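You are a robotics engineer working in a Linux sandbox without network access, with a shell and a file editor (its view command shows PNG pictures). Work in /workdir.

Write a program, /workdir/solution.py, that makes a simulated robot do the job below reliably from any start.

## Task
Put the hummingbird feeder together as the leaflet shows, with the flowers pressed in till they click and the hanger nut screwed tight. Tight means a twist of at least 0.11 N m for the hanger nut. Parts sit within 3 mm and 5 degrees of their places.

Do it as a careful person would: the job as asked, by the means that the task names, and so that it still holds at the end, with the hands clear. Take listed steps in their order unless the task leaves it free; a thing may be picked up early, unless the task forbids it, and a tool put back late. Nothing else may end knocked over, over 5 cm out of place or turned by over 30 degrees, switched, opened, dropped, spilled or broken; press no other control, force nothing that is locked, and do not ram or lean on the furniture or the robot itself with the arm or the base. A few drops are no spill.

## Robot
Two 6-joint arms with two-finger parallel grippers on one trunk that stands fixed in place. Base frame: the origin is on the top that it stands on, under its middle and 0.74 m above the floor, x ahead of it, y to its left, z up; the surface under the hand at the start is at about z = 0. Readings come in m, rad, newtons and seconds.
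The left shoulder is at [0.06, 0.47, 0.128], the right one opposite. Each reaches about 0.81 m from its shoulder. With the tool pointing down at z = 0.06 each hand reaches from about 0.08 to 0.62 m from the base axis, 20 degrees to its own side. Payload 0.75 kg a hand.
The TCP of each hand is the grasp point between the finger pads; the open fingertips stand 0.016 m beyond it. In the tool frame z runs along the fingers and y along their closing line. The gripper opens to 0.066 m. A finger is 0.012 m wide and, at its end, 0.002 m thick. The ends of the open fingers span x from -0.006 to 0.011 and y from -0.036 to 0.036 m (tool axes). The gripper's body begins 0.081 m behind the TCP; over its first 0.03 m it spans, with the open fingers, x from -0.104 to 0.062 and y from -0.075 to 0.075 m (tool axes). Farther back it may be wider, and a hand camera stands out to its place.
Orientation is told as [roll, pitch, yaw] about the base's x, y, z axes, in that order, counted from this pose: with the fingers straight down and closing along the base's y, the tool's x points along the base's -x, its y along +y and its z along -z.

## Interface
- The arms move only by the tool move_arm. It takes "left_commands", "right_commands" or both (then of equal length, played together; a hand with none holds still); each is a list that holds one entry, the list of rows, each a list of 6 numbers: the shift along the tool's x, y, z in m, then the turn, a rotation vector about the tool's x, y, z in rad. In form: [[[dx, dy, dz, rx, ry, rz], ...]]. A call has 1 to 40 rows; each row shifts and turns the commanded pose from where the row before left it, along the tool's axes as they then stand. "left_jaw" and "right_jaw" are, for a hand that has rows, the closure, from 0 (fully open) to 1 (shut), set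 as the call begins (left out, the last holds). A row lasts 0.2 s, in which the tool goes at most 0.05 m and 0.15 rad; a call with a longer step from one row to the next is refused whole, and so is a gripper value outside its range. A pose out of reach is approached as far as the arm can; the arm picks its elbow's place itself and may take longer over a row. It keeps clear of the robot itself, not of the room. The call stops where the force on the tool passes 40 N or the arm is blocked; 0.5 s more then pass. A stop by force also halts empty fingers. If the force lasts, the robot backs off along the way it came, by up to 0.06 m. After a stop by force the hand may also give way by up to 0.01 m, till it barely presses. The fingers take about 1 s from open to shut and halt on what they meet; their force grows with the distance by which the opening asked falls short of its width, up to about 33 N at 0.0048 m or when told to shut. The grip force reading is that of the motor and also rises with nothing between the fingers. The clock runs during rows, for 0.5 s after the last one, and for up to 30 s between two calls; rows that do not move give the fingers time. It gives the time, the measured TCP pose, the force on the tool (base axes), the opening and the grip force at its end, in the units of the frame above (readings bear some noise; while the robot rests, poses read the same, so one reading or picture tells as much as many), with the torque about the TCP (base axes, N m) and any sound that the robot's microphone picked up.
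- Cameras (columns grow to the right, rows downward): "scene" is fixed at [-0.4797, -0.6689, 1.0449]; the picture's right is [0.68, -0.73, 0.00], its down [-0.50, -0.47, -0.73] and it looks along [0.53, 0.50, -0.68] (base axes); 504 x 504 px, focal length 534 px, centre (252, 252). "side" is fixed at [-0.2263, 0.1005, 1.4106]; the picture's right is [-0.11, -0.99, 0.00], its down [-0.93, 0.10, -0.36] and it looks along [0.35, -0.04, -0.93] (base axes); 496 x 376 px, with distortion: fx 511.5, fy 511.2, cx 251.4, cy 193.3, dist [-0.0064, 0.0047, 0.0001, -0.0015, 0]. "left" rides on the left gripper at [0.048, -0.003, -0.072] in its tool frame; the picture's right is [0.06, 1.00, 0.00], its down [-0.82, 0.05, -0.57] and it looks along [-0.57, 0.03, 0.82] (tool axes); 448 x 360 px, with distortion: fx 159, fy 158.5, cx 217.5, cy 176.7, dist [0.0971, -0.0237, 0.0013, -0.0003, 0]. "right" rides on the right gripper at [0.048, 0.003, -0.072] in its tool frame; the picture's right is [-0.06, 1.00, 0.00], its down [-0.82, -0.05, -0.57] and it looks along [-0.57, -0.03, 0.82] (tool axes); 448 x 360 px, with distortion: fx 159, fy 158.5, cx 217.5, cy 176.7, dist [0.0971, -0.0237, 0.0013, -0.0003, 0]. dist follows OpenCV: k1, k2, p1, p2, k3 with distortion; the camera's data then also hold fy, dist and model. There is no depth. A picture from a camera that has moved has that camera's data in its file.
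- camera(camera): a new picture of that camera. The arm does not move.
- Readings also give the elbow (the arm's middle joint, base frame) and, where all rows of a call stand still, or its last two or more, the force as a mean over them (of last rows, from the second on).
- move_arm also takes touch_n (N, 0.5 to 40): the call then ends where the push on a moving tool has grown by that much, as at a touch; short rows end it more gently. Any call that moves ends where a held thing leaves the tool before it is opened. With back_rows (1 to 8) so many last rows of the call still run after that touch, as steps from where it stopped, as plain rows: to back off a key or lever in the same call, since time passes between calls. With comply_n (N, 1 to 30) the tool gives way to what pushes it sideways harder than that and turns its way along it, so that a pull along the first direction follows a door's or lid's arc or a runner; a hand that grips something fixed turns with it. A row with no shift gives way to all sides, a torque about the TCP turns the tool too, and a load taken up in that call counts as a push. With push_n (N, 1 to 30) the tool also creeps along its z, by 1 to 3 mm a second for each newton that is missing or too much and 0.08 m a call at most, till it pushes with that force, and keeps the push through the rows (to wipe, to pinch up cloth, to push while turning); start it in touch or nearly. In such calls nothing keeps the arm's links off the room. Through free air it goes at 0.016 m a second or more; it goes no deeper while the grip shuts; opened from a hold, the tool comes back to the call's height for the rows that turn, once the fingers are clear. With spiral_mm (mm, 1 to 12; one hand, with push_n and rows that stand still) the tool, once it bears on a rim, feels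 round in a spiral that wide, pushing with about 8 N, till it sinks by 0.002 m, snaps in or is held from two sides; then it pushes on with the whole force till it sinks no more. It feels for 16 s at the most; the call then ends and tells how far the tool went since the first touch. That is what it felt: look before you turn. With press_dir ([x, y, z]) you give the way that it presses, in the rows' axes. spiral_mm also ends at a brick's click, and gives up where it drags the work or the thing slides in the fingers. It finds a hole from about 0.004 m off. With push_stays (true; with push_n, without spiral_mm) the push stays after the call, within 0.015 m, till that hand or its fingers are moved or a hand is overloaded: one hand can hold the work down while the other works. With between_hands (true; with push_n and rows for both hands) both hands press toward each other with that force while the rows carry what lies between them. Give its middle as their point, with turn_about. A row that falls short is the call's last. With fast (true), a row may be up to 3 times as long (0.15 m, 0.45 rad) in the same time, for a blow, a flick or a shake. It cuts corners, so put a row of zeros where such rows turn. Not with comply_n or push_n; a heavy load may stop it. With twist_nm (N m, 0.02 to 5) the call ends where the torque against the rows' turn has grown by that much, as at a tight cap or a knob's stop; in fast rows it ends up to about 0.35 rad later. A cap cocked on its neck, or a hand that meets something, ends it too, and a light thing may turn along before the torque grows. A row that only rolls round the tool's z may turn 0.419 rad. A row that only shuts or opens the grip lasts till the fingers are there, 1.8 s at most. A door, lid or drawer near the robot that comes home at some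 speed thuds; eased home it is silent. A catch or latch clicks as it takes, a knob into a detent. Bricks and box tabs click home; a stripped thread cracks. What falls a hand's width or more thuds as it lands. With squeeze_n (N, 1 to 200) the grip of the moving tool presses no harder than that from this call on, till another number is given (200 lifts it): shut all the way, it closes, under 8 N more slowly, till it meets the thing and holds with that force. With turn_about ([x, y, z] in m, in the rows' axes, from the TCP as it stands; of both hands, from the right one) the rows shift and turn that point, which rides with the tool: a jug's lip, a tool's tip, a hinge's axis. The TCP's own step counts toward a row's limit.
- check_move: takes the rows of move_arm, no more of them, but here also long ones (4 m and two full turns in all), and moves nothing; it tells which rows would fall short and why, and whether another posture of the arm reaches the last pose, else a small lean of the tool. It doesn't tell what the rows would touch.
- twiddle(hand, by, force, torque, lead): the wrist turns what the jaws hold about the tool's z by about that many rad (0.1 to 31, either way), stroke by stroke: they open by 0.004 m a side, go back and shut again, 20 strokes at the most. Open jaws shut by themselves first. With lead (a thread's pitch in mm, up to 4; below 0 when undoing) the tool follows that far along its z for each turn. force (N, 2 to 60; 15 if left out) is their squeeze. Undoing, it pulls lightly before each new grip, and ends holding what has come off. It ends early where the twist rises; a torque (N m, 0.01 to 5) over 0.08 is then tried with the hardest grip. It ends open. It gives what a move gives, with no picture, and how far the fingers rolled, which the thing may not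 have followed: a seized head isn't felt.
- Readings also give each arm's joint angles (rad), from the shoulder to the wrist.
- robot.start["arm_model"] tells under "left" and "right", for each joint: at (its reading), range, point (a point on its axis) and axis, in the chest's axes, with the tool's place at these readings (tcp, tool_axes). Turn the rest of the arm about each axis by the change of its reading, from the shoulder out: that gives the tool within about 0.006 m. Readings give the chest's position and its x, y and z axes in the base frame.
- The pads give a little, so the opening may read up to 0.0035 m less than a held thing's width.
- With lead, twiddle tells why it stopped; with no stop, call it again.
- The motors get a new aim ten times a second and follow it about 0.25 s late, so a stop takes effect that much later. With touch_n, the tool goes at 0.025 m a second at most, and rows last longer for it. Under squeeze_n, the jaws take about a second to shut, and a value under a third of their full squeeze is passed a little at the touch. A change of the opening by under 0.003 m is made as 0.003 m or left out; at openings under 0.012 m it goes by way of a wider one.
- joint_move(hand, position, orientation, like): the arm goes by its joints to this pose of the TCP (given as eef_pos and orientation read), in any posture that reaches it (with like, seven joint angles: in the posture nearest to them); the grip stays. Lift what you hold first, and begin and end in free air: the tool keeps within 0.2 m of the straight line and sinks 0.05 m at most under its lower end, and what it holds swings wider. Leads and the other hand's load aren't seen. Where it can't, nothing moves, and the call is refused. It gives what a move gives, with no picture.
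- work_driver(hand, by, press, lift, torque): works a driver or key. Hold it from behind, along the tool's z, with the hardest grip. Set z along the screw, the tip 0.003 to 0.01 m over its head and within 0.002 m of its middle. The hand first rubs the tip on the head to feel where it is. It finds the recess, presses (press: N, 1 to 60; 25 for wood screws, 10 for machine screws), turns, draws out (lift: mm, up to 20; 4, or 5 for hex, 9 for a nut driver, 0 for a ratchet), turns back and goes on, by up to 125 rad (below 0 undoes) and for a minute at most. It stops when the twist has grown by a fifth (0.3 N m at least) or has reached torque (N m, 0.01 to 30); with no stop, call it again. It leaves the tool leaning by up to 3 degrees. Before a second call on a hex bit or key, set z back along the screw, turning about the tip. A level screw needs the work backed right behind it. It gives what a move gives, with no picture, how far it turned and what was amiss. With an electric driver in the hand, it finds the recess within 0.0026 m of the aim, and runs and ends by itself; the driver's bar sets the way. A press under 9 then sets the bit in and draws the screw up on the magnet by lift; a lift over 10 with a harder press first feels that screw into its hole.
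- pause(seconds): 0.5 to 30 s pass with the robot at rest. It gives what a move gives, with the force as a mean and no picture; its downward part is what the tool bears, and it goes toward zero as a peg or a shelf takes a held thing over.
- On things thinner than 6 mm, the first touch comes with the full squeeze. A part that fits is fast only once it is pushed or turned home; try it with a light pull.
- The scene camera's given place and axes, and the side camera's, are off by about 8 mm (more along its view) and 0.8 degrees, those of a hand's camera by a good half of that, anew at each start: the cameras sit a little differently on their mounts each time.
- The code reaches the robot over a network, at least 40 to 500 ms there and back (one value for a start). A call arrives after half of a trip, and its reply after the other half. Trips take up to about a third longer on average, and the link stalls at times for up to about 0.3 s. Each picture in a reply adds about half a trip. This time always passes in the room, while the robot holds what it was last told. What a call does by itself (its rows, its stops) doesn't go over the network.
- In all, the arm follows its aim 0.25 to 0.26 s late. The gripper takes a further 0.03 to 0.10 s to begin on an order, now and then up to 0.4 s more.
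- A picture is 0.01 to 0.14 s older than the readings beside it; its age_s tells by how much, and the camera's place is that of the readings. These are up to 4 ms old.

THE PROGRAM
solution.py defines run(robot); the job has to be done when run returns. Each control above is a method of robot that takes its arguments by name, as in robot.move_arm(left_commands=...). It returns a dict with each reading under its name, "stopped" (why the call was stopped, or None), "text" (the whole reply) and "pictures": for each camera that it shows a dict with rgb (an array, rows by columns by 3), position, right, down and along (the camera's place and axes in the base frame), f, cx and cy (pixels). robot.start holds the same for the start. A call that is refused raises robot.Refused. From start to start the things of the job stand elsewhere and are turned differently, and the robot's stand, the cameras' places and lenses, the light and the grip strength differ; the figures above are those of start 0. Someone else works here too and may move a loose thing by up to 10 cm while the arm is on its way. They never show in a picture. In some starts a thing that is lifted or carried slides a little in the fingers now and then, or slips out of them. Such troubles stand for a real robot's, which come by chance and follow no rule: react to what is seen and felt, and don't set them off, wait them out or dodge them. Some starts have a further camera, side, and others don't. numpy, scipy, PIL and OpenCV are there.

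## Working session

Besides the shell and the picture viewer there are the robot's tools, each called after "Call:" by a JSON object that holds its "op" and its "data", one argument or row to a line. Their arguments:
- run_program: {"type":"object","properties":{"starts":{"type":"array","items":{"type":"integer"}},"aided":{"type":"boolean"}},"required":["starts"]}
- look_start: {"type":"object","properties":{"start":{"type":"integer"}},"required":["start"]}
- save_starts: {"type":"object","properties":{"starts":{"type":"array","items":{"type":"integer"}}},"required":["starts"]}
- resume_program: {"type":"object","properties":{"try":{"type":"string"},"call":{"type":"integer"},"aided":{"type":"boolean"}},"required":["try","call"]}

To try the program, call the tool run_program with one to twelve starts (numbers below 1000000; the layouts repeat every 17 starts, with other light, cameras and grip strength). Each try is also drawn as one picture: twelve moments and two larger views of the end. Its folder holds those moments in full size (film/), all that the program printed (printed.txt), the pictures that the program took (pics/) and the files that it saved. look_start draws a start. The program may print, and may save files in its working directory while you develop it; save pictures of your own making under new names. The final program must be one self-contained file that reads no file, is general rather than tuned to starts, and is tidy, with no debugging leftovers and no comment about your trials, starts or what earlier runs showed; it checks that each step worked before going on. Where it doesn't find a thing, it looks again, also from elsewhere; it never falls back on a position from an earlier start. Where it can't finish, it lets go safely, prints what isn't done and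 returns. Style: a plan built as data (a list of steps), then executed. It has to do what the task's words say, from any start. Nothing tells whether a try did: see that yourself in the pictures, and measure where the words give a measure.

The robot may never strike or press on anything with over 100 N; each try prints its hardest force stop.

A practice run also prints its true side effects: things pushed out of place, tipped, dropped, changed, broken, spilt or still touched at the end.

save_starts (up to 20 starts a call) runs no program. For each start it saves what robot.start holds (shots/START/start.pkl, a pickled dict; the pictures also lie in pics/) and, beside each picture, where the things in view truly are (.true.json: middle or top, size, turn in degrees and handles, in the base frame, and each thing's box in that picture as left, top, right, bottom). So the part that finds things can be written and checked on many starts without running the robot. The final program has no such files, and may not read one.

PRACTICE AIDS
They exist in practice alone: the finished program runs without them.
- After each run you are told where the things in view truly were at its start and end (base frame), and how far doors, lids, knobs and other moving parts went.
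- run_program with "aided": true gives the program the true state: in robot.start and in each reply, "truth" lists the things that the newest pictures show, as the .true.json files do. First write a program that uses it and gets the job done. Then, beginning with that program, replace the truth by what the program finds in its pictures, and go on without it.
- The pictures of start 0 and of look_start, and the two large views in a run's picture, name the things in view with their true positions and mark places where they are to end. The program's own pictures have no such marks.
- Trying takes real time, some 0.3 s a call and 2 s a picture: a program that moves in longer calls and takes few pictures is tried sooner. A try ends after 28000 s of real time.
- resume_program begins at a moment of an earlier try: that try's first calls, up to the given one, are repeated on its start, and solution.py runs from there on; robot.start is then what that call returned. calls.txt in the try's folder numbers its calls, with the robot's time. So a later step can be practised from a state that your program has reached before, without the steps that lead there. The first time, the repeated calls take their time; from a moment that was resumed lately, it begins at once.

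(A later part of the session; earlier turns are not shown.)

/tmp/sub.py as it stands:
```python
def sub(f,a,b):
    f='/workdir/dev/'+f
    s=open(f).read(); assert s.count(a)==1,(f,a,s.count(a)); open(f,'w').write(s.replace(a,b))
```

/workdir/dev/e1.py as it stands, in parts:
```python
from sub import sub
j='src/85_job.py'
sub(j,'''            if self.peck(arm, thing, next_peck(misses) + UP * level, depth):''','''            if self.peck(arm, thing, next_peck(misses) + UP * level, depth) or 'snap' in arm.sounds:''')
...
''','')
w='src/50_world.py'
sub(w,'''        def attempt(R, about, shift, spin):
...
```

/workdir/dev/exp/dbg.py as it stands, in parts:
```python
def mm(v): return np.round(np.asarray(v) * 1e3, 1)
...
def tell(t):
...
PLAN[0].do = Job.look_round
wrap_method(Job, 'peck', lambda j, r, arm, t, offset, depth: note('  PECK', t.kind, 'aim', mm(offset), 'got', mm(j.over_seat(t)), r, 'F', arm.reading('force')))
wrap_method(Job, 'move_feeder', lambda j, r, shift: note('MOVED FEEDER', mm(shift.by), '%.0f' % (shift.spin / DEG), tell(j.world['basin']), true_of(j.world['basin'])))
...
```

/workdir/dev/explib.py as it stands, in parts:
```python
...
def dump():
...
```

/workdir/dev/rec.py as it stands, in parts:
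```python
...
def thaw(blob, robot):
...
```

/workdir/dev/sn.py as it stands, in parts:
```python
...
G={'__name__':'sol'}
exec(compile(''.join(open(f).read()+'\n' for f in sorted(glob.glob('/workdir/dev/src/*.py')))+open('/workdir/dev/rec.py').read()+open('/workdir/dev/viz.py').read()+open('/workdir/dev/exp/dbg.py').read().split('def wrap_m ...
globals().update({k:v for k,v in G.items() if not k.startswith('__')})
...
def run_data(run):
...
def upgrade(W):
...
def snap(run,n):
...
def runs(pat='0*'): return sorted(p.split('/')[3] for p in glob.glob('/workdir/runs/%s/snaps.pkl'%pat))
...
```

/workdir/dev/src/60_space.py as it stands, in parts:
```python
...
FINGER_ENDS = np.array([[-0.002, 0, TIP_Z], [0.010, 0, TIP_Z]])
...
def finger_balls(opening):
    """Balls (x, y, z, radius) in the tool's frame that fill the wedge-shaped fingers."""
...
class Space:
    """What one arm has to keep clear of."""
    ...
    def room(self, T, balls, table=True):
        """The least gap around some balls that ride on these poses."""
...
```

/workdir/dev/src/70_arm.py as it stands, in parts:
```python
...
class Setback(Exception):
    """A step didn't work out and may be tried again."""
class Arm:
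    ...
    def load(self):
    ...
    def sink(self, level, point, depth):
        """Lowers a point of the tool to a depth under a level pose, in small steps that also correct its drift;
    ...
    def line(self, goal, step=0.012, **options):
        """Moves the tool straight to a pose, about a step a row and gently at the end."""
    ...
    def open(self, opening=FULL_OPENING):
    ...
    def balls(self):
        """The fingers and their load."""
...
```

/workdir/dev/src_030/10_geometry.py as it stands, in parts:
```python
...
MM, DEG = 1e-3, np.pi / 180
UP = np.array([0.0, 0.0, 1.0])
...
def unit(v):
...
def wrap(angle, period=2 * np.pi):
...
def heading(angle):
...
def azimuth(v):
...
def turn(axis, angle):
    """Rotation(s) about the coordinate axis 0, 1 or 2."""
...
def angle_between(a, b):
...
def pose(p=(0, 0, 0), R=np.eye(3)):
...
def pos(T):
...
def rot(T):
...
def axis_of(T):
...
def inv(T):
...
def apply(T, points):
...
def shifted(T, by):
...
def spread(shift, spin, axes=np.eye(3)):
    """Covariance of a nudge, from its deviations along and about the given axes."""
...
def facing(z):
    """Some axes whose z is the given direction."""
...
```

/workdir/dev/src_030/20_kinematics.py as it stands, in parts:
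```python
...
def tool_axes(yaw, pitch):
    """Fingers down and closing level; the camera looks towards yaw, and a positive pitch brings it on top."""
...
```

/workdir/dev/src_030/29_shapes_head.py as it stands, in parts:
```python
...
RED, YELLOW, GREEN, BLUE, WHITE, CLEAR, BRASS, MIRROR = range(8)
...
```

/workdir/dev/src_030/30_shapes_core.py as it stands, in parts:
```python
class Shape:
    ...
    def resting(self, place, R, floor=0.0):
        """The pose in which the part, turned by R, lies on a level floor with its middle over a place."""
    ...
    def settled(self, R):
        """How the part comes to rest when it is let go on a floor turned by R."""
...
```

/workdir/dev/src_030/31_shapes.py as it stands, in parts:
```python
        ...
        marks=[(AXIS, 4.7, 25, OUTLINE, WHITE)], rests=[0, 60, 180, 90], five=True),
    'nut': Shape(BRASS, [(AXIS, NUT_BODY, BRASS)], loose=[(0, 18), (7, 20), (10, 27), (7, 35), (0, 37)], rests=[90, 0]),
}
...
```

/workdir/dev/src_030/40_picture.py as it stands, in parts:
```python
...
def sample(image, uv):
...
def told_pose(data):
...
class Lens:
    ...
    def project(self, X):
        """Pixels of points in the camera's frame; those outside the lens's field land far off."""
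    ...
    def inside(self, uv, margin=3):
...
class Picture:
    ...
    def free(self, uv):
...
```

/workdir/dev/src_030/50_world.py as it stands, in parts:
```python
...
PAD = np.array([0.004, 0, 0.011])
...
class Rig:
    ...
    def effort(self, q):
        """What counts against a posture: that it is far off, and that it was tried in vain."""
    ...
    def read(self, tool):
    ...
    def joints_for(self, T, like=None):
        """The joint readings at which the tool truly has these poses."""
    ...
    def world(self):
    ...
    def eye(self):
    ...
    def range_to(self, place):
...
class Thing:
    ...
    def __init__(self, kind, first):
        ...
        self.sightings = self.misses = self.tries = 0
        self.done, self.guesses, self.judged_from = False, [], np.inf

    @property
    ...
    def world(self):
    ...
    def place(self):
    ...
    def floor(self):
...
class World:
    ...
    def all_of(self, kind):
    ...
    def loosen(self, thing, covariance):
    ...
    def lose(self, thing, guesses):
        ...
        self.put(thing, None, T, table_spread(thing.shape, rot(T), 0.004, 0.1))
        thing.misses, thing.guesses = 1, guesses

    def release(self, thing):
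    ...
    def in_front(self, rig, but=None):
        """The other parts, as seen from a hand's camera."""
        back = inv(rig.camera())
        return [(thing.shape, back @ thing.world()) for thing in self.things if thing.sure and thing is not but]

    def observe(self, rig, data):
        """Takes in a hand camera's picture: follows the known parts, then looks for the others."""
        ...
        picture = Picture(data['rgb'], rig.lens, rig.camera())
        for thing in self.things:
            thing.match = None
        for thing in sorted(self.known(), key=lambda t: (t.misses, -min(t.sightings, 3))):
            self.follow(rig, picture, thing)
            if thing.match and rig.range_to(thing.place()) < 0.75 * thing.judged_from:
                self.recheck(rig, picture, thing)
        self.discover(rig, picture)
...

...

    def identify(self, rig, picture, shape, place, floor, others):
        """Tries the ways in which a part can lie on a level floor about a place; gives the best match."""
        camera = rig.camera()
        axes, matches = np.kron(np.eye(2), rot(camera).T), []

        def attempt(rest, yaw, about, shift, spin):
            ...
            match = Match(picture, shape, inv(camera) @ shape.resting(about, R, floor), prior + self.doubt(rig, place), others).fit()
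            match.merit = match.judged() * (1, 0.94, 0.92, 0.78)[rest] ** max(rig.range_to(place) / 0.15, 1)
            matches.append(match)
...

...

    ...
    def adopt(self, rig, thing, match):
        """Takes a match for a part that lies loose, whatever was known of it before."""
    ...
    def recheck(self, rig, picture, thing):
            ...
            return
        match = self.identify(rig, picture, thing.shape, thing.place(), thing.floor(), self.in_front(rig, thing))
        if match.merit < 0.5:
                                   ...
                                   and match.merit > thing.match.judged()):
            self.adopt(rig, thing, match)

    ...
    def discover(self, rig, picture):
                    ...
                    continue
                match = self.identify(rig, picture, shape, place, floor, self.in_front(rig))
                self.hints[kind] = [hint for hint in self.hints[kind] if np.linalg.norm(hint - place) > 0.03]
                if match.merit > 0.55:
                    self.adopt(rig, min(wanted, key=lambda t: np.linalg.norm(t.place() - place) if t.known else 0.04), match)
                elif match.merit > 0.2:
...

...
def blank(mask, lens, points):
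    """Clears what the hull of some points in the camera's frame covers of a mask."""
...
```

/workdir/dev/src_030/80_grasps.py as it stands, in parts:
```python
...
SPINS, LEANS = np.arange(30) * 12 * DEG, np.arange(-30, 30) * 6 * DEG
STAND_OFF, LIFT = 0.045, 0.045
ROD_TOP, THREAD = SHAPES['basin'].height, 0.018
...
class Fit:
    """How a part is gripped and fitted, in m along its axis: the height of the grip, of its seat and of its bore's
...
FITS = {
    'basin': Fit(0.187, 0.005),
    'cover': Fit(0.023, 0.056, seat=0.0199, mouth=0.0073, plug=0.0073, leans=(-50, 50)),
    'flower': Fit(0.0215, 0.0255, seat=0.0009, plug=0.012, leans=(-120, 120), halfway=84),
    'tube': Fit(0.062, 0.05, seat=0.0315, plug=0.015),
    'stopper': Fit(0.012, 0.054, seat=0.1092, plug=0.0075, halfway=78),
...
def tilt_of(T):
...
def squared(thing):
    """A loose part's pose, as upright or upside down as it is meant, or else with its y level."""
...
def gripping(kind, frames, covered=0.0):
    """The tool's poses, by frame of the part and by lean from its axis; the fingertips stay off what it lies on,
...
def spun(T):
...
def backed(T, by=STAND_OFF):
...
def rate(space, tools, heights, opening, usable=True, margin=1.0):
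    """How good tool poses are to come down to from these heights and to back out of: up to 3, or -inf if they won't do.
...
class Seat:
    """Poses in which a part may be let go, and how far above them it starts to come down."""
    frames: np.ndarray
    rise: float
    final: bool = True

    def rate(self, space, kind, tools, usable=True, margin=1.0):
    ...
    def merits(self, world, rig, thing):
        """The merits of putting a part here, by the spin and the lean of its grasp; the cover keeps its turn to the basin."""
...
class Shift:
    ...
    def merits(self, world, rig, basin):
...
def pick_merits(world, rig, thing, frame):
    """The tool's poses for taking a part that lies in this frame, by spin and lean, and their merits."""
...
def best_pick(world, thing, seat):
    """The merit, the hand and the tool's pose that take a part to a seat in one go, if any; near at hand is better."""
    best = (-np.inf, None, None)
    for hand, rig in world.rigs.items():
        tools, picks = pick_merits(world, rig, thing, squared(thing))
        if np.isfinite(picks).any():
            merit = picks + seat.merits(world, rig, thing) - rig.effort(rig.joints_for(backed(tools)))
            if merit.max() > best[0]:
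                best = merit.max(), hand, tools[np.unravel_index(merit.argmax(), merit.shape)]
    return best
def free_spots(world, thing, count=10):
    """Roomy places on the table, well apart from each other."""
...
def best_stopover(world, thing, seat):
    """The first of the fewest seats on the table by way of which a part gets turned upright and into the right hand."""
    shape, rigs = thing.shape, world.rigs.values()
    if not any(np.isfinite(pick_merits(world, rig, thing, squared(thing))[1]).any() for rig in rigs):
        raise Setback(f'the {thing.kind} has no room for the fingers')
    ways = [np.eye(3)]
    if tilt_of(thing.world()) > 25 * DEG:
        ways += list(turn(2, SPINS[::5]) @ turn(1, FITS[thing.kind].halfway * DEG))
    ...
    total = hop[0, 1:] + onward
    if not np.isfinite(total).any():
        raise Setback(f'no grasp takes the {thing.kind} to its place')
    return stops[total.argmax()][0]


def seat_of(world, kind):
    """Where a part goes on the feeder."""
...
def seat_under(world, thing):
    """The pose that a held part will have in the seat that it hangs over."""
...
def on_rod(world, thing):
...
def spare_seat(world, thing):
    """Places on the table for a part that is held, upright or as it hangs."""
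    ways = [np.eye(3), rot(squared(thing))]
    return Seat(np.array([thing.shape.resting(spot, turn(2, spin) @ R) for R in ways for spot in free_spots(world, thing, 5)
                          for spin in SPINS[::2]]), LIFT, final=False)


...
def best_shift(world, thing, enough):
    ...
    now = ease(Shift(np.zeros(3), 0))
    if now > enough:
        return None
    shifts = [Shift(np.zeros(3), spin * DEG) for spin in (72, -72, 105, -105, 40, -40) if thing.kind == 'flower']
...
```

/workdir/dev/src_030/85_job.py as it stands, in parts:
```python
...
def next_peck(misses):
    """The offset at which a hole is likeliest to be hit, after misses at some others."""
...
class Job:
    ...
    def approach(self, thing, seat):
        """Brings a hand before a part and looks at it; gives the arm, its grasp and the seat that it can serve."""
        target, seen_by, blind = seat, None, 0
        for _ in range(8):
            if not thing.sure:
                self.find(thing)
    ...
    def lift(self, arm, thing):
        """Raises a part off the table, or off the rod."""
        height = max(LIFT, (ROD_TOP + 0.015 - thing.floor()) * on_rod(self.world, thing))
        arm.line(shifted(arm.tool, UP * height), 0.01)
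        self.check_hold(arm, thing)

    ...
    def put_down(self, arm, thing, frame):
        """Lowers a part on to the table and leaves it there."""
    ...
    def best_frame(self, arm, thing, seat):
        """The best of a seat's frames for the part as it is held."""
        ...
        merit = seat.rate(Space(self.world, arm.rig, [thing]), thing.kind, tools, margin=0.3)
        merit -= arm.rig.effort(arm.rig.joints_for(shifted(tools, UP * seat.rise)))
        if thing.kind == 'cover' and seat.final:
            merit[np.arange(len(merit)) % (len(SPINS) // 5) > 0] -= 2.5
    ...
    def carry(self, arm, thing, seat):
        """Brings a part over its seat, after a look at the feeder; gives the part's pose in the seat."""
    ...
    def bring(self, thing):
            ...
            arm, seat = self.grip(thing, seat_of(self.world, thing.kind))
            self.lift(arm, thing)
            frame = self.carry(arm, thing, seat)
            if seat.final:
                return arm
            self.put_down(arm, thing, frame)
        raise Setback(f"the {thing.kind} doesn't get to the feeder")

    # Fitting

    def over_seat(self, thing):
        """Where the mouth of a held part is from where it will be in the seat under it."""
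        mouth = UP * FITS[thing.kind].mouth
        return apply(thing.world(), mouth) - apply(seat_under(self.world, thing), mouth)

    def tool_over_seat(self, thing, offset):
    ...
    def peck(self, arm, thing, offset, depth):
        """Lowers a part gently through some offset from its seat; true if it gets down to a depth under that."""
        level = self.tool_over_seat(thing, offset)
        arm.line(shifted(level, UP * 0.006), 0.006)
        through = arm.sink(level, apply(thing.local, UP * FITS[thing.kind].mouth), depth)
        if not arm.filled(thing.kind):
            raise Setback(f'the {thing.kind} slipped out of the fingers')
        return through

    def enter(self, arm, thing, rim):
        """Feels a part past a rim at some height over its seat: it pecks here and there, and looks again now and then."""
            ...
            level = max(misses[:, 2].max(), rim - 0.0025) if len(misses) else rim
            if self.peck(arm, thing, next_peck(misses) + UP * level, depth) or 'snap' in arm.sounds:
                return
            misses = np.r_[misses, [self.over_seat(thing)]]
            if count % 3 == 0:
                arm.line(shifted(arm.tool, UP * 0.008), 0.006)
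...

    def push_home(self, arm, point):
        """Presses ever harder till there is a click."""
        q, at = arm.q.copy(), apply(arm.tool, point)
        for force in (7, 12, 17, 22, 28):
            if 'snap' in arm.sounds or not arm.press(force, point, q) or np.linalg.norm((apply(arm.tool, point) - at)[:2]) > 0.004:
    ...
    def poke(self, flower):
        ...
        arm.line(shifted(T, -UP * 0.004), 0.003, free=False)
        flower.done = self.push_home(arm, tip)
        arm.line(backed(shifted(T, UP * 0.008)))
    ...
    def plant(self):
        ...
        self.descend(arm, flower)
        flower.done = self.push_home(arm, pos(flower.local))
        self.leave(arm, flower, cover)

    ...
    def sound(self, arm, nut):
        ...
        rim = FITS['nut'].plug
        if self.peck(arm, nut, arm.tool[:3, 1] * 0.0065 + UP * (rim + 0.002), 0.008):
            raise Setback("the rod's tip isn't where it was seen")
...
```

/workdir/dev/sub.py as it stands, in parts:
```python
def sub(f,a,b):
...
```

```bash
cd /workdir/dev; python3 aims.py 030_start1 193 232; python3 aims.py 030_start1 336 360
```

```text
193 l  1 331.2 pull [  -9.1  -53.0   18.1  -19.5  -15.8   16.9] moved [  -2.1  -10.3   16.0  -10.6   -9.8    9.9] lag [  -7.0  -42.7    2.1   -8.9   -6.0    6.9] Fz -2.1
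194 l  1 331.9 pull [  -7.0  -42.7    2.1   -8.9   -6.0    6.9] moved [  -0.3   -0.3   -0.2    0.4    0.0   -0.7] lag [  -6.7  -42.4    2.3   -9.3   -6.0    7.6] Fz -2.5
196 l  1 333.1 pull [  -5.8  -37.2   14.5  -31.4  -19.7   37.8] moved [  -0.3   -1.0   12.4  -22.3  -15.0   31.5] lag [  -5.4  -36.2    2.1   -9.1   -4.7    6.4] Fz -1.5
197 l  1 334.0 pull [  -4.3  -13.8    2.6  -14.0   -7.1   14.5] moved [  -0.1   -0.4    4.8   -9.8   -7.0   15.1] lag [  -4.2  -13.4   -2.3   -4.2   -0.1   -0.6] Fz 2.2
198 l  1 334.7 pull [  -3.2  -11.3   -2.6  -11.0    0.3    7.8] moved [  -0.2    0.1    5.6   -3.7   -6.0    0.7] lag [  -2.9  -11.4   -8.2   -7.2    6.3    7.1] Fz 1.4
199 l  1 335.5 pull [  -2.1   -9.0  -19.7  -11.0    5.4   11.7] moved [   0.1    2.1   -1.4   -5.6    4.6   11.0] lag [  -2.2  -11.1  -18.3   -5.5    0.8    0.7] Fz 1.3
200 l  4 336.9 pull [   6.1  -41.8  -27.0   19.9   14.7  -34.0] moved [   1.4   -0.2  -12.3   23.5   12.9  -26.2] lag [   4.7  -41.7  -14.7   -3.5    1.8   -7.8] Fz -2.7
201 l  1 337.7 pull [   4.9  -16.6    4.5  -18.3   -9.3   13.6] moved [   0.3   -1.3    9.7  -13.6   -5.8   15.2] lag [   4.6  -15.4   -5.3   -4.7   -3.5   -1.6] Fz 0.7
202 l  1 338.6 pull [   5.6  -11.3  -19.7  -10.3   -7.9    4.3] moved [   0.3   -0.3    2.9   -4.6  -13.0    5.2] lag [   5.2  -11.0  -22.6   -5.7    5.0   -0.9] Fz 0.6
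203 l  1 339.3 pull [   5.3   -9.1  -18.9  -10.4    7.1    4.7] moved [   1.3    4.1   -4.9   -3.5    6.4    2.8] lag [   4.0  -13.2  -14.0   -6.9    0.7    1.9] Fz 2.2
204 l  4 340.7 pull [  -8.5  -50.3    1.3   15.2   11.9  -30.7] moved [  -0.9   -9.9    4.2   14.3   11.3  -24.6] lag [  -7.5  -40.4   -2.8    0.9    0.5   -6.1] Fz -2.4
205 l  1 341.5 pull [  -7.9  -14.2  -19.5  -10.4  -10.7   14.0] moved [  -1.4   -0.6   -1.8    0.1   -9.6    2.4] lag [  -6.5  -13.6  -17.8  -10.5   -1.1   11.6] Fz -0.1
206 l  4 342.9 pull [  -6.4  -50.6  -24.4   14.8    9.8  -28.8] moved [  -0.2   -6.4  -16.5   23.6   14.9  -31.2] lag [  -6.2  -44.2   -7.9   -8.8   -5.1    2.3] Fz -3.4
207 l  1 343.7 pull [  -6.2  -44.2   -7.9   -8.8   -5.1    2.3] moved [  -0.3   -1.6    2.6   -3.4   -2.8    3.0] lag [  -6.0  -42.7  -10.6   -5.4   -2.2   -0.6] Fz -3.4
209 l  1 344.8 pull [   6.9  -44.9   17.5  -25.1  -10.2   30.7] moved [   3.1   -1.8   11.5  -16.9   -4.2   22.2] lag [   3.8  -43.0    6.1   -8.3   -6.0    8.5] Fz -2.4
210 l  1 345.6 pull [   3.2  -42.6    7.3   -7.6   -0.1   11.0] moved [   1.1   -1.3    3.9    0.6   -0.3    1.7] lag [   2.2  -41.3    3.4   -8.3    0.1    9.2] Fz -2.7
211 l  1 346.4 pull [  -8.8  -16.4    4.8  -11.4   -0.4   14.7] moved [  -0.5   -1.5   12.2   -5.6   -2.3   16.2] lag [  -8.3  -14.9   -7.4   -5.8    1.8   -1.6] Fz 0.6
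212 l  1 347.1 pull [  -9.2   -9.8  -20.9  -10.9   -8.8   -2.7] moved [  -1.4    0.7   -6.6   -1.7   -6.5   -3.2] lag [  -7.8  -10.5  -14.3   -9.2   -2.4    0.5] Fz 1.6
213 l  4 348.5 pull [ -10.1  -48.9  -22.0   14.2   13.6  -30.6] moved [  -2.6   -7.1   -9.5   13.1   10.6  -24.1] lag [  -7.5  -41.8  -12.4    1.1    3.0   -6.5] Fz -3.3
214 l  1 349.3 pull [  -6.7  -41.2    2.5    0.2    2.9    3.7] moved [  -0.9   -3.2    5.5    5.3   -0.5    3.1] lag [  -5.9  -38.0   -3.0   -5.0    3.4    0.6] Fz -2.5
215 l  1 350.1 pull [   4.7  -12.1   -3.4  -13.3    3.2    3.6] moved [   0.7    1.9   -1.6   -3.2    3.5    2.2] lag [   4.1  -13.9   -1.8  -10.1   -0.3    1.3] Fz 0.7
216 l  4 351.7 pull [   4.0  -12.9  -44.7   18.3   13.2  -43.1] moved [   0.1    1.5  -32.3   21.2   14.6  -36.4] lag [   4.0  -14.4  -12.4   -2.9   -1.4   -6.7] Fz -0.5
217 l  1 352.5 pull [   4.1  -14.7  -11.5   -2.1   -7.9   -7.8] moved [   0.1    0.1   -0.4    3.7   -8.2   -3.9] lag [   3.9  -14.8  -11.1   -5.9    0.2   -3.9] Fz 0.3
218 l  1 353.2 pull [   3.4  -12.4    1.5  -11.6    2.8    5.6] moved [  -0.0   -0.3    0.7   -3.2    1.6    2.4] lag [   3.5  -12.1    0.9   -8.4    1.2    3.2] Fz 0.9
219 l  4 354.6 pull [   3.5  -51.1  -21.0   11.6    9.5  -28.0] moved [   0.5   -9.8   -6.0   11.8    9.3  -20.7] lag [   3.0  -41.3  -14.9   -0.2    0.3   -7.3] Fz -3.0
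220 l  1 355.4 pull [   3.0  -41.3  -14.9   -0.2    0.3   -7.3] moved [   0.3    0.1   -1.6    1.1    1.6   -0.4] lag [   2.7  -41.4  -13.4   -1.3   -1.3   -6.9] Fz -4.1
222 l  1 356.5 pull [   6.4  -55.1   28.9  -15.4  -10.6   19.1] moved [   0.6  -10.3   20.2   -1.9   -6.5    9.0] lag [   5.7  -44.8    8.6  -13.5   -4.1   10.1] Fz -2.5
223 l  1 357.3 pull [   5.9  -45.5   11.1  -15.3    3.1   14.0] moved [   2.1   -4.3    9.9   -7.3    2.7   12.8] lag [   3.8  -41.3    1.2   -7.9    0.4    1.2] Fz -1.5
224 l  1 358.1 pull [   3.5  -13.0    4.6  -13.7   -8.2    9.1] moved [  -0.5   -0.8    9.8  -11.9   -8.3   14.3] lag [   4.0  -12.2   -5.2   -1.7    0.1   -5.2] Fz 1.9
225 l  1 358.8 pull [   3.9  -10.8  -12.9   -1.0   -0.8   -5.4] moved [   0.5    1.6   -1.5    2.0    3.6   -4.6] lag [   3.3  -12.4  -11.4   -3.0   -4.4   -0.8] Fz 1.2
226 l  1 359.6 pull [   2.7   -8.7  -12.0  -11.8   -9.4   10.7] moved [   0.2    3.3   -0.5   -1.3   -8.6    7.0] lag [   2.6  -12.1  -11.6  -10.5   -0.8    3.7] Fz 0.5
227 l  1 360.4 pull [   1.6   -9.6  -10.4  -14.2    0.1    9.0] moved [  -0.1    3.5   -0.3   -3.0    2.1    1.6] lag [   1.7  -13.1  -10.1  -11.2   -2.1    7.4] Fz 1.0
228 l  1 361.2 pull [   0.9   -9.5    4.7  -13.8   -6.7   11.9] moved [   0.2    0.8    7.2  -10.4   -5.9    9.5] lag [   0.7  -10.3   -2.5   -3.4   -0.8    2.4] Fz 2.5
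229 l  1 361.9 pull [  -0.4   -8.3  -11.7   -3.1   -1.3    9.9] moved [  -0.7   -0.2    2.2    1.6   -4.9    4.4] lag [   0.2   -8.2  -13.9   -4.8    3.6    5.4] Fz 1.0
230 l  1 362.7 pull [  -0.5   -5.6  -12.0  -14.1    2.2   10.0] moved [   0.9    4.2   -1.9   -9.9    0.6   11.3] lag [  -1.4   -9.8  -10.1   -4.2    1.5   -1.3] Fz 1.4
231 l  1 363.5 pull [  -8.0   -6.3    4.5   -3.6    1.5   -0.4] moved [  -2.6    2.5    4.9    6.0   -1.9   -2.3] lag [  -5.4   -8.9   -0.4   -9.6    3.3    1.9] Fz 1.7
232 l  5 365.1 pull [  -5.8   23.9  -18.6  -38.5  -15.5   42.1] moved [   0.3   33.7   -2.8  -32.5  -11.6   41.5] lag [  -6.1   -9.8  -15.8   -5.9   -3.9    0.6] Fz 1.2
336 r  1 525.4 pull [   7.7  -10.5    8.7    4.1  -12.3    0.1] moved [   0.7    0.3    0.9   -1.5   -0.1    0.3] lag [   7.0  -10.8    7.8    5.6  -12.1   -0.2] Fz 1.9
338 r  4 527.2 pull [  -6.8   -1.9   23.8   12.9  -35.0    0.8] moved [  -4.5   11.0   14.3    5.9  -20.7   -0.9] lag [  -2.4  -12.9    9.5    7.1  -14.3    1.6] Fz 1.6
339 r  1 528.1 pull [  10.0  -11.3   12.6    7.8  -20.7   -2.5] moved [   0.3    6.1   -1.0    4.5   -5.6   -0.1] lag [   9.7  -17.4   13.6    3.3  -15.1   -2.4] Fz 1.5
340 r  1 528.9 pull [  10.4  -30.3   20.0   -2.9  -22.2   -4.4] moved [   2.4   -2.4   14.0   -6.1  -14.7    0.2] lag [   8.0  -27.9    6.0    3.2   -7.5   -4.6] Fz 3.4
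341 r  1 529.6 pull [   7.1  -12.4   11.6    9.2  -15.1   -7.0] moved [  -0.8   -1.4    2.2    1.4   -1.8   -3.5] lag [   7.9  -11.0    9.5    7.8  -13.3   -3.5] Fz 8.6
342 r  1 530.4 pull [   7.8   -9.0   12.7    8.5  -18.1   -4.9] moved [  -0.3   -2.0    3.4    1.0   -3.3   -0.4] lag [   8.1   -7.0    9.3    7.5  -14.8   -4.6] Fz 9.7
343 r  4 531.8 pull [   8.1  -34.0  -14.7    7.6   11.9   10.3] moved [   0.9   -0.3   -2.6   -0.3   12.8    3.7] lag [   7.2  -33.7  -12.1    7.9   -0.9    6.5] Fz -2.8
344 r  1 532.6 pull [   6.4  -14.0    8.0    7.9  -18.4   -7.1] moved [  -0.5   -0.3    2.5    1.0  -11.3   -0.4] lag [   6.9  -13.8    5.4    6.9   -7.1   -6.7] Fz 2.1
345 r  1 533.4 pull [   6.5  -11.4    9.6    6.1  -12.2   -9.1] moved [   0.0    0.4    0.9   -0.0   -1.3   -0.2] lag [   6.5  -11.8    8.7    6.1  -10.9   -8.9] Fz 7.2
346 r  1 534.1 pull [   6.1   -9.6   11.5    5.1  -15.4   -9.8] moved [   0.6   -1.7    2.7   -1.2   -2.7   -3.4] lag [   5.4   -7.9    8.8    6.4  -12.7   -6.5] Fz 10.0
347 r  4 535.5 pull [  -6.4  -10.5  -34.7    6.4   23.9    7.7] moved [  -2.7    3.2  -33.7    0.4   37.1   -1.0] lag [  -3.8  -13.7   -1.0    6.0  -13.2    8.8] Fz -0.8
348 r  1 536.3 pull [  -4.4  -13.5   12.2    5.5  -18.1    9.0] moved [  -2.2   -0.3    1.3    0.3   -5.9    2.7] lag [  -2.3  -13.2   10.8    5.2  -12.2    6.3] Fz 2.2
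349 r  1 537.1 pull [   9.7  -11.6   14.7    4.5  -17.6    5.4] moved [   0.5    1.9    4.2   -0.8   -3.1    1.3] lag [   9.3  -13.5   10.4    5.3  -14.5    4.1] Fz 1.9
350 r  1 537.9 pull [  10.3  -11.0   15.2    5.2  -21.0   -7.0] moved [   1.3   -1.3   15.1    0.7  -16.6   -0.7] lag [   9.0   -9.7    0.1    4.5   -4.4   -6.3] Fz 1.8
351 r  1 538.6 pull [   8.7   -7.3   -7.5    3.9   -5.4   -8.0] moved [   1.7    2.9   -1.9   -2.7    0.6   -3.5] lag [   7.0  -10.2   -5.5    6.5   -5.9   -4.5] Fz -0.3
352 r  1 539.4 pull [  -4.4   -6.6    7.2    8.7  -14.4   -5.3] moved [  -2.6   -0.4    4.4    7.5   -6.7   -6.2] lag [  -1.8   -6.2    2.8    1.2   -7.7    0.9] Fz 7.5
353 r  1 540.2 pull [  -1.3   -4.7    6.9   -3.5  -13.4   10.0] moved [   0.0   -0.1   -0.2    0.0    0.3    0.0] lag [  -1.3   -4.6    7.0   -3.5  -13.7    9.9] Fz 8.8
354 r  4 541.6 pull [  -1.3  -35.0  -21.4   -3.3   15.8   11.0] moved [  -0.2    0.6  -11.7   -4.5   24.8    2.6] lag [  -1.1  -35.5   -9.7    1.3   -9.0    8.4] Fz -2.6
355 r  1 542.4 pull [  -1.1  -35.5   -9.7    1.3   -9.0    8.4] moved [   0.4   -1.0    0.8   -1.0   -1.5    0.4] lag [  -1.5  -34.5  -10.5    2.2   -7.5    8.0] Fz -2.8
357 r  1 543.5 pull [  15.4  -33.8  -16.8    2.3   -4.5   18.9] moved [   5.3   -1.0    0.1   -1.4   -0.2    7.0] lag [  10.1  -32.8  -16.9    3.7   -4.2   12.0] Fz -2.5
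358 r  1 544.3 pull [  10.8   -9.1  -13.5    9.5  -17.5   10.9] moved [   2.1    2.1   -8.3    0.5   -6.1    1.5] lag [   8.7  -11.2   -5.2    8.9  -11.4    9.4] Fz -0.4
359 r  1 545.2 pull [  -3.6   -8.7    9.9   10.0  -15.3    9.0] moved [  -2.4    2.3    0.1    6.3   -4.0    3.6] lag [  -1.1  -11.0    9.7    3.7  -11.2    5.4] Fz 1.0
360 r  1 546.0 pull [  -0.2   -9.0   12.9   -1.9  -15.9   -7.4] moved [   0.3    1.9    3.0   -1.4   -2.7   -1.5] lag [  -0.5  -10.8    9.9   -0.5  -13.2   -5.9] Fz 1.8
```

```bash
cd /workdir/dev; cat > e.py <<'EOF'
from sub import sub
J='src/85_job.py'; W='src/50_world.py'; G='src/80_grasps.py'
sub(J,'''    def over_seat(self, thing):
        """Where the mouth of a held part is from where it will be in the seat under it."""
        mouth = UP * FITS[thing.kind].mouth
        return apply(thing.world(), mouth) - apply(seat_under(self.world, thing), mouth)
''','''    def over_seat(self, thing, tool=None):
        """Where the mouth of a held part is, now or in a pose of the tool, from where it will be in the seat under it."""
        mouth, T = UP * FITS[thing.kind].mouth, thing.world() if tool is None else tool @ thing.local
        return apply(T, mouth) - apply(seat_under(self.world, thing), mouth)
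''')
sub(J,'''        """Lowers a part gently through some offset from its seat; true if it gets down to a depth under that."""
''','''        """Lowers a part gently through some offset from its seat to a depth under that; gives where it caught, if it did."""
''')
sub(J,'''        through = arm.sink(level,''','''        touch = arm.sink(level,''')
sub(J,'''        return through

    def enter''','''        return None if touch is None else self.over_seat(thing, touch)

    def enter''')
sub(J,'''            if self.peck(arm, thing, next_peck(misses) + UP * level, depth) or 'snap' in arm.sounds:
                return
            misses = np.r_[misses, [self.over_seat(thing)]]
''','''            miss = self.peck(arm, thing, next_peck(misses) + UP * level, depth)
            if miss is None or self.over_seat(thing)[2] < 0.0035 or 'snap' in arm.sounds:
                return
            misses = np.r_[misses, [miss]]
''')
sub(J,'''UP * (rim + 0.002), 0.008):''','''UP * (rim + 0.002), 0.008) is None:''')
sub(J,'''    def push_home(self, arm, point):''','''    def push_home(self, arm, point, forces):''')
sub(J,'''        for force in (7, 12, 17, 22, 28):''','''        for force in forces:''')
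sub(J,'''self.push_home(arm, tip)''','''self.push_home(arm, tip, (7, 12, 17, 22, 28))''')
sub(J,'''        flower.done = self.push_home(arm, pos(flower.local))
''','''        if self.over_seat(flower)[2] > 0.005 and 'snap' not in arm.sounds:
            raise Setback("the flower isn't in its hole")
        flower.done = self.push_home(arm, pos(flower.local), (7, 12, 17))
''')
sub(G,"'flower': Fit(0.0215,","'flower': Fit(0.0222,")
sub(G,'''    """Poses in which a part may be let go, and how far above them it starts to come down."""
    frames: np.ndarray
    rise: float
    final: bool = True
''','''    """Poses in which a part may be let go, how far above them it starts to come down, and what counts against each."""
    frames: np.ndarray
    rise: float
    final: bool = True
    costs: np.ndarray = 0.0
''')
sub(G,'''    """Places on the table for a part that is held, upright or as it hangs."""
    ways = [np.eye(3), rot(squared(thing))]
    return Seat(np.array([thing.shape.resting(spot, turn(2, spin) @ R) for R in ways for spot in free_spots(world, thing, 5)
                          for spin in SPINS[::2]]), LIFT, final=False)
''','''    """Places on the table for a part that is held: upright, or as it hangs in a hand that points more or less down."""
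    shape, spots = thing.shape, free_spots(world, thing, 7)
    ways = [np.eye(3), *tool_axes(0, np.arange(-48, 49, 12) * DEG) @ rot(thing.local)]
    frames = np.array([shape.resting(spot, turn(2, spin) @ R) for R in ways for spot in spots for spin in SPINS[::2]]).reshape(-1, 4, 4)
    tips = apply(frames @ inv(thing.local), FINGER_ENDS)[..., 2].min(-1)
    costs = [4 * angle_between(R[:, 2], shape.settled(R)[:, 2]) + (R[2, 2] < 0.9) for R in ways]
    return Seat(shifted(frames, UP * np.maximum(0.0015 - tips, 0)[:, None]), LIFT, False, np.repeat(costs, len(frames) // len(ways)))
''')
sub(J,'''        merit -= arm.rig.effort(arm.rig.joints_for(shifted(tools, UP * seat.rise)))
''','''        merit -= seat.costs + arm.rig.effort(arm.rig.joints_for(shifted(tools, UP * seat.rise)))
''')
sub(J,'''        """Raises a part off the table, or off the rod."""
        height = max(LIFT, (ROD_TOP + 0.015 - thing.floor()) * on_rod(self.world, thing))
        arm.line(shifted(arm.tool, UP * height), 0.01)
''','''        """Raises a part off what it lies on, or off the rod, unless it hangs free."""
        low = Space(self.world, arm.rig).room(arm.tool, arm.balls()) < 0.022
        height = max(LIFT * low, (ROD_TOP + 0.015 - thing.floor()) * on_rod(self.world, thing))
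        if height > 0:
            arm.line(shifted(arm.tool, UP * height), 0.01)
''')
sub(J,'''        target, seen_by, blind = seat, None, 0
        for _ in range(8):
''','''        if any(arm.load for arm in self.arms.values()):
            raise Setback('a hand is still full')
        target, seen_by, blind = seat, None, 0
        for _ in range(8):
''')
sub(W,'''for thing in self.things if thing.sure and thing is not but]''','''for thing in self.things if (thing.sure or thing.holder is rig) and thing is not but]''')
sub(W,'''        for thing in self.things:
            thing.match = None
''','''        for thing in self.things:
            thing.match = None
            if thing.holder is rig:
                sliding = 2 * MM if thing.shape.radius > 0.024 else 0.7 * MM
                self.loosen(thing, spread(UP * sliding, 0, rot(rig.world()).T))
''')
sub('src/31_shapes.py','rests=[90, 0])','rests=[90, 0, 119])')
sub('exp/dbg.py',"'got', mm(j.over_seat(t)), r, 'F'","'got', mm(j.over_seat(t) if r is None else r), r is None, 'F'")
EOF
python3 e.py; cat o1.txt o2.txt; cat > t47.py <<'EOF'
from sn import *
np.set_printoptions(precision=3,suppress=True,linewidth=220)
for f,hand in (('030_start6_484','right'),('030_start32_408',None),('030_start32_527',None),('030_start24_476',None)):
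    J=thaw(open('snaps/%s.bin'%f,'rb').read(),None); W=upgrade(J.world); print(f)
    for arm in J.arms.values():
        t=arm.load
        if t:
            t0=time.time(); s=spare_seat(W,t); tools=s.frames@inv(t.local)
            m=s.rate(Space(W,arm.rig,[t]),t.kind,tools,margin=.3)
            print(' held',tell(t),np.isfinite(m).reshape(10,-1).sum(1),s.costs[::len(m)//10]); fr=J.best_frame(arm,t,s); print('  best',pos(fr),tilt_of(fr)/DEG,time.time()-t0)
    for t in W.all_of('flower'):
        if not t.done and t.holder is None:
            print(' ',tell(t),t.place(),[pick_merits(W,r,t,squared(t))[1].max() for r in W.rigs.values()])
            sp=Space(W,W.rigs['left'],[t],parked=True)
            tools=gripping(t.kind,spun(squared(t)),0).reshape(-1,4,4)
            pitch=np.arctan2(tools[:,2,0],-tools[:,2,2]); ok=(np.abs(tools[:,2,1])<.35)&(np.abs(pitch)<57*DEG); tools=tools[ok]
            for play in (.012,.008,.005): print('    proper play',play,np.minimum.reduce([sp.room(T,finger_balls(.0255+play),table=False) for T in (tools,backed(tools),shifted(tools,UP*.045))]).max())
            R=turn(2,SPINS)[:,None]@tool_axes(0,np.arange(-48,49,12)*DEG); tools=pose(t.place()-R@PAD,R)
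            tools=shifted(tools,UP*np.maximum(t.floor()+.002-apply(tools,FINGER_ENDS)[...,2].min(-1),0)[...,None])
            for play in (.012,.008): print('    any play',play,mm(np.minimum.reduce([sp.room(T,finger_balls(.0255+play),table=False) for T in (tools,backed(tools),shifted(tools,UP*.045))]).max(1))[:15])
EOF
python3 t47.py
```

```text
030_start6_484
 held nut@right p[-9.2  0.3  2.9] tilt 104.1 az 29 spin 14.0 sup None [ 0 13 14 20 24 27 13 14 14 11] [0.    4.907 4.07  3.232 2.394 1.557 1.281 1.906 1.068 1.77 ]
  best [ 0.317 -0.187  0.014] 90.97430011478129 0.555178165435791
030_start32_408
 held flower@right p[-12.7  -4.9  24.4] tilt 1.3 az -23 spin 32.2 sup None [ 0 41 45 58 71 71 68 56 47 23] [0.    4.012 3.195 2.378 1.563 1.248 2.05  2.834 1.618 1.033]
  best [ 0.157 -0.079  0.001] 14.790929116130021 0.6982669830322266
030_start32_527
  flower@table p[ 380.9 -225.4   10.4] tilt 94.9 az 60 spin 12.8 sup None [ 0.387 -0.215  0.009] [np.float64(-inf), np.float64(-inf)]
    proper play 0.012 0.006130000543892383
    proper play 0.008 0.008130000871717929
    proper play 0.005 0.009630000186264514
    any play 0.012 [17.9 14.  10.5  8.1  7.   5.1  4.4  6.1  8.   9.7 12.7 16.6 20.7 25.  23.2]
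    any play 0.008 [17.9 14.2 11.5  9.5  8.5  7.1  6.2  8.1  9.5 11.2 13.7 16.7 20.5 24.5 22.7]
030_start24_476
  flower@table p[306.6  10.3  34.5] tilt 61.3 az 34 spin 20.1 sup None [0.315 0.016 0.04 ] [np.float64(-inf), np.float64(-inf)]
    proper play 0.012 0.0002450000130385162
    proper play 0.008 0.0007450000949949028
    proper play 0.005 0.0007450000949949028
    any play 0.012 [ 9.5  7.7  3.7  0.2 -2.8 -2.3 -3.5 -3.9 -2.8 -2.8 -0.3  2.7  6.7  8.9 10.9]
    any play 0.008 [10.1  7.7  4.2  1.2 -0.8 -1.8 -1.4 -1.9 -1.3 -0.8  1.2  3.7  6.8  9.1 11.3]
```

```bash
cd /workdir/dev; cat > e.py <<'EOF'
from sub import sub
J='src/85_job.py'; W='src/50_world.py'; G='src/80_grasps.py'
sub(G,'''    """The merit, the hand and the tool's pose that take a part to a seat in one go, if any; near at hand is better."""
    best = (-np.inf, None, None)
    for hand, rig in world.rigs.items():
        tools, picks = pick_merits(world, rig, thing, squared(thing))
        if np.isfinite(picks).any():
            merit = picks + seat.merits(world, rig, thing) - rig.effort(rig.joints_for(backed(tools)))
''','''    """The merit, the hand and the tool's pose that take a part to a seat in one go, if any; near at hand is better.
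    With no seat the part is only to be got out of a tight spot, askew if need be."""
    best, middle = (-np.inf, None, None), thing.place()
    for (hand, rig), skew in product(world.rigs.items(), [0] if seat else SKEWS):
        tools, picks = pick_merits(world, rig, thing, pose(middle, turn(2, skew)) @ pose(-middle) @ squared(thing))
        if np.isfinite(picks).any():
            merit = picks + (seat.merits(world, rig, thing) if seat else -abs(skew)) - rig.effort(rig.joints_for(backed(tools)))
''')
sub(G,'''STAND_OFF, LIFT =''','''SKEWS = np.array([0, 12, -12, 24, -24, 40, -40, 65, -65, 90]) * DEG
STAND_OFF, LIFT =''')
sub(G,'''    """The first of the fewest seats on the table by way of which a part gets turned upright and into the right hand."""
    shape, rigs = thing.shape, world.rigs.values()
    if not any(np.isfinite(pick_merits(world, rig, thing, squared(thing))[1]).any() for rig in rigs):
        raise Setback(f'the {thing.kind} has no room for the fingers')
    ways = [np.eye(3)]
''','''    """The first of the fewest seats on the table by way of which a part gets upright and into the right hand, if any."""
    shape, rigs, ways = thing.shape, world.rigs.values(), [np.eye(3)]
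''')
sub(G,'''    if not np.isfinite(total).any():
        raise Setback(f'no grasp takes the {thing.kind} to its place')
    return stops[total.argmax()][0]
''','''    return stops[total.argmax()][0] if np.isfinite(total).any() else None
''')
sub(G,'''    if now > enough:
''','''    if now > enough or thing.floor() > 0.018:
''')
sub(J,'''            self.lift(arm, thing)
            frame = self.carry(arm, thing, seat)
            if seat.final:
                return arm
            self.put_down(arm, thing, frame)
''','''            self.lift(arm, thing)
            seat = seat or spare_seat(self.world, thing)
            frame = self.carry(arm, thing, seat)
            if seat.final:
                return arm
            self.put_down(arm, thing, frame)
''')
sub(J,'''gives the arm, its grasp and the seat that it can serve."""''','''gives the arm, its grasp and the seat that it serves, if any."""''')
# rests
sub(W,'''        self.done, self.guesses, self.judged_from = False, [], np.inf
''','''        self.done, self.guesses, self.judged_from, self.upset = False, [], np.inf, kind in ('flower', 'nut')
''')
sub(W,'''        thing.misses, thing.guesses = 1, guesses
''','''        thing.misses, thing.guesses, thing.upset = 1, guesses, True
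''')
sub(W,'''    def identify(self, rig, picture, shape, place, floor, others):
        """Tries the ways in which a part can lie on a level floor about a place; gives the best match."""
        camera = rig.camera()
''','''    def identify(self, rig, picture, thing, place, floor, others):
        """Tries the ways in which a part can lie on a level floor about a place; gives the best match.
        Its less usual ways need more proof from afar, and unless it is easily upset or has fallen."""
        camera, shape, proof = rig.camera(), thing.shape, max(rig.range_to(place) / 0.15, 1) * (1 if thing.upset else 4)
''')
sub(W,'''[rest] ** max(rig.range_to(place) / 0.15, 1)''','''[rest] ** proof''')
sub(W,'''self.identify(rig, picture, thing.shape, thing.place(),''','''self.identify(rig, picture, thing, thing.place(),''')
sub(W,'''                match = self.identify(rig, picture, shape, place, floor, self.in_front(rig))
''','''                thing = min(wanted, key=lambda t: np.linalg.norm(t.place() - place) if t.known else 0.04)
                match = self.identify(rig, picture, thing, place, floor, self.in_front(rig))
''')
sub(W,'''self.adopt(rig, min(wanted, key=lambda t: np.linalg.norm(t.place() - place) if t.known else 0.04), match)''','''self.adopt(rig, thing, match)''')
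EOF
python3 e.py; cat o1.txt o2.txt; cat >> t47.py <<'EOF'
            t0=time.time(); print('   stopover',best_stopover(W,t,seat_of(W,'flower')) is not None,time.time()-t0); t0=time.time()
            m,h,T=best_pick(W,t,None); print('   awkward',m,h,'skew',np.arcsin(T[:3,1]@heading(azimuth(axis_of(t.world()))))/DEG,pos(T),np.arctan2(T[2,0],-T[2,2])/DEG,time.time()-t0)
EOF
python3 t47.py | grep -v play
```

```text
030_start1 114
030_start16 121
030_start6_484
 held nut@right p[-9.2  0.3  2.9] tilt 104.1 az 29 spin 14.0 sup None [ 0 13 14 20 24 27 13 14 14 11] [0.    4.907 4.07  3.232 2.394 1.557 1.281 1.906 1.068 1.77 ]
  best [ 0.317 -0.187  0.014] 90.97430011478129 1.1608219146728516
030_start32_408
 held flower@right p[-12.7  -4.9  24.4] tilt 1.3 az -23 spin 32.2 sup None [ 0 41 45 58 71 71 68 56 47 23] [0.    4.012 3.195 2.378 1.563 1.248 2.05  2.834 1.618 1.033]
  best [ 0.157 -0.079  0.001] 14.790929116130021 1.6763293743133545
030_start32_527
  flower@table p[ 380.9 -225.4   10.4] tilt 94.9 az 60 spin 12.8 sup None [ 0.387 -0.215  0.009] [np.float64(-inf), np.float64(-inf)]
   stopover False 14.030591011047363
   awkward 1.8623055277810736 right skew 24.0 [ 0.387 -0.209  0.019] 1.1387074407164934 0.2934873104095459
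030_start24_476
  flower@table p[306.6  10.3  34.5] tilt 61.3 az 34 spin 20.1 sup None [0.315 0.016 0.04 ] [np.float64(-inf), np.float64(-inf)]
   stopover False 16.360897302627563
   awkward 1.502331631718335 left skew -39.99999999999999 [0.313 0.017 0.05 ] 46.730546913086904 0.20200777053833008
```

```bash
cd /workdir/dev; cat > e.py <<'EOF'
from sub import sub
G='src/80_grasps.py'
sub(G,'''    shape, rigs, ways = thing.shape, world.rigs.values(), [np.eye(3)]
''','''    shape, rigs, ways = thing.shape, world.rigs.values(), [np.eye(3)]
    if not any(np.isfinite(pick_merits(world, rig, thing, squared(thing))[1]).any() for rig in rigs):
        return None
''')
EOF
python3 e.py; python3 - <<'EOF'
import glob,json,collections
C=collections.defaultdict(collections.Counter)
for f in glob.glob('/workdir/shots/*/pics/000_scene.true.json'):
    d=json.load(open(f)); d=d if isinstance(d,list) else d.get('things',d)
    for o in (d if isinstance(d,list) else d.values()):
        if isinstance(o,dict) and 'name' in o: C[o['name']][o.get('tilt')]+=1
for k,v in C.items(): print(k,dict(v))
EOF
cat > t48.py <<'EOF'
"""nut identification on loose, untouched nuts"""
from sn import *
import sys,pickle
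cases=[]
for run in runs(sys.argv[1]):
    L,S=run_data(run); first=None
    for n in sorted(S):
        tr=[o for o in (L[n][2].get('truth') or []) if 'nut' in o['name']]
        if not tr: continue
        o=tr[0]; first=first or o
        if o['yaw']!=first['yaw'] or o['centre']!=first['centre']: break
        W,rig,data,_=snap(run,n); t=W['nut']
        if not t.known or t.holder is not None: continue
        rig.read(told_pose(data)@inv(rig.mount)); far=rig.range_to(t.place())
        uv=rig.lens.project(apply(inv(rig.camera()),t.place()))
        if far>.3 or not rig.lens.inside(uv,15) or apply(inv(rig.camera()),t.place())[2]<0: continue
        cases.append((run,n,o,S[n],data))
    print(run,len(cases),first and (first['tilt'],first['yaw']),flush=True)
pickle.dump(cases,open('/tmp/nutcases_%s.pkl'%sys.argv[1][:3],'wb'))
EOF
python3 t48.py '02*'
```

```text
feeder basin {0: 37}
feeder cover {0: 37}
nectar tube {0: 37}
tube stopper {0: 37}
rain shade {0: 37}
ant moat {0: 37}
feeding flower {0: 176, 180: 7, 59: 2}
hanger nut {90: 37}
flower rack {0: 37}
leaflet {0: 37}
026_start0 6 (90, -64.0)
026_start2 6 (90, -28.0)
026_start3 12 (90, -11.0)
026_start4 18 (90, -46.0)
027_start1 22 (90, -168.0)
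027_start10 26 (90, 108.0)
027_start11 31 (90, -93.0)
027_start12 32 (90, 167.0)
027_start13 49 (90, 96.0)
027_start14 64 (90, -43.0)
027_start15 72 (90, 104.0)
027_start5 83 (90, 144.0)
027_start6 87 (90, -3.0)
027_start7 94 (90, -56.0)
027_start8 95 (90, -141.0)
027_start9 95 (90, -44.0)
```

```bash
cd /workdir/dev; cat > t49.py <<'EOF'
from sn import *
import sys,pickle,glob
cases=[c for f in sorted(glob.glob('/tmp/nutcases_*.pkl')) for c in pickle.load(open(f,'rb'))]
def ends(m):
    T,lens,shape=m.pose,m.picture.lens,m.shape; out=[]
    for z in (.028,-.0095):
        c=apply(T,UP*z); st=np.linspace(-1,1,15)*.009
        d=np.dstack(np.meshgrid(st,st)).reshape(-1,2); d=d[np.linalg.norm(d,axis=1)<.0091]
        rays=unit(c+d@facing(c)[:,:2].T); uv=lens.project(rays)
        X=(rays*np.linalg.norm(c))
        body=np.zeros(m.picture.rgb.shape[:2],np.uint8)+1; blank(body,lens,apply(T,shape.hull[shape.hull[:,2]<.0187][:100]))
        k=(sample(body,uv)>0)&m.picture.free(uv)
        out.append((sample(m.picture.maps[BRASS],uv)*k).sum()/len(d)); out.append(k.mean())
    return np.round(out,2)
res=[];ims=[]
for run,n,o,(hand,blob),data in cases:
    W=upgrade(thaw(blob,None).world); rig=W.rigs[hand]; t=W['nut']
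    pic=W.observe(rig,data); far=rig.range_to(t.place())
    m=W.identify(rig,pic,t,t.place(),0,W.in_front(rig,t)); T=rig.camera()@m.pose
    err=wrap(azimuth(axis_of(T))-o['yaw']*DEG)/DEG
    res.append((far,m.merit,err,tilt_of(T)/DEG))
    flag=m.merit>.5 and (abs(err)>25 or abs(tilt_of(T)/DEG-90)>15)
    if len(sys.argv)>1 or flag: print(run,n,'far %.2f merit %.2f err %.0f tilt %.0f'%res[-1],ends(m),'<<<'*flag)
res=np.array(res); ok=res[:,1]>.5
for a,b in ((0,.16),(.16,.22),(.22,.3)):
    k=(res[:,0]>a)&(res[:,0]<=b); print(a,b,k.sum(),'weak',(k&~ok).sum(),'wrong',(k&ok&((np.abs(res[:,2])>25)|(np.abs(res[:,3]-90)>15))).sum())
EOF
python3 t49.py 1; cat o1.txt o2.txt
```

```text
030_start1 114
030_start16 121Traceback (most recent call last):
  File "/workdir/dev/t49.py", line 23, in <module>
    if len(sys.argv)>1 or flag: print(run,n,'far %.2f merit %.2f err %.0f tilt %.0f'%res[-1],ends(m),'<<<'*flag)
                                                                                                     ~~~~~^~~~~
TypeError: can't multiply sequence by non-int of type 'numpy.bool'
```

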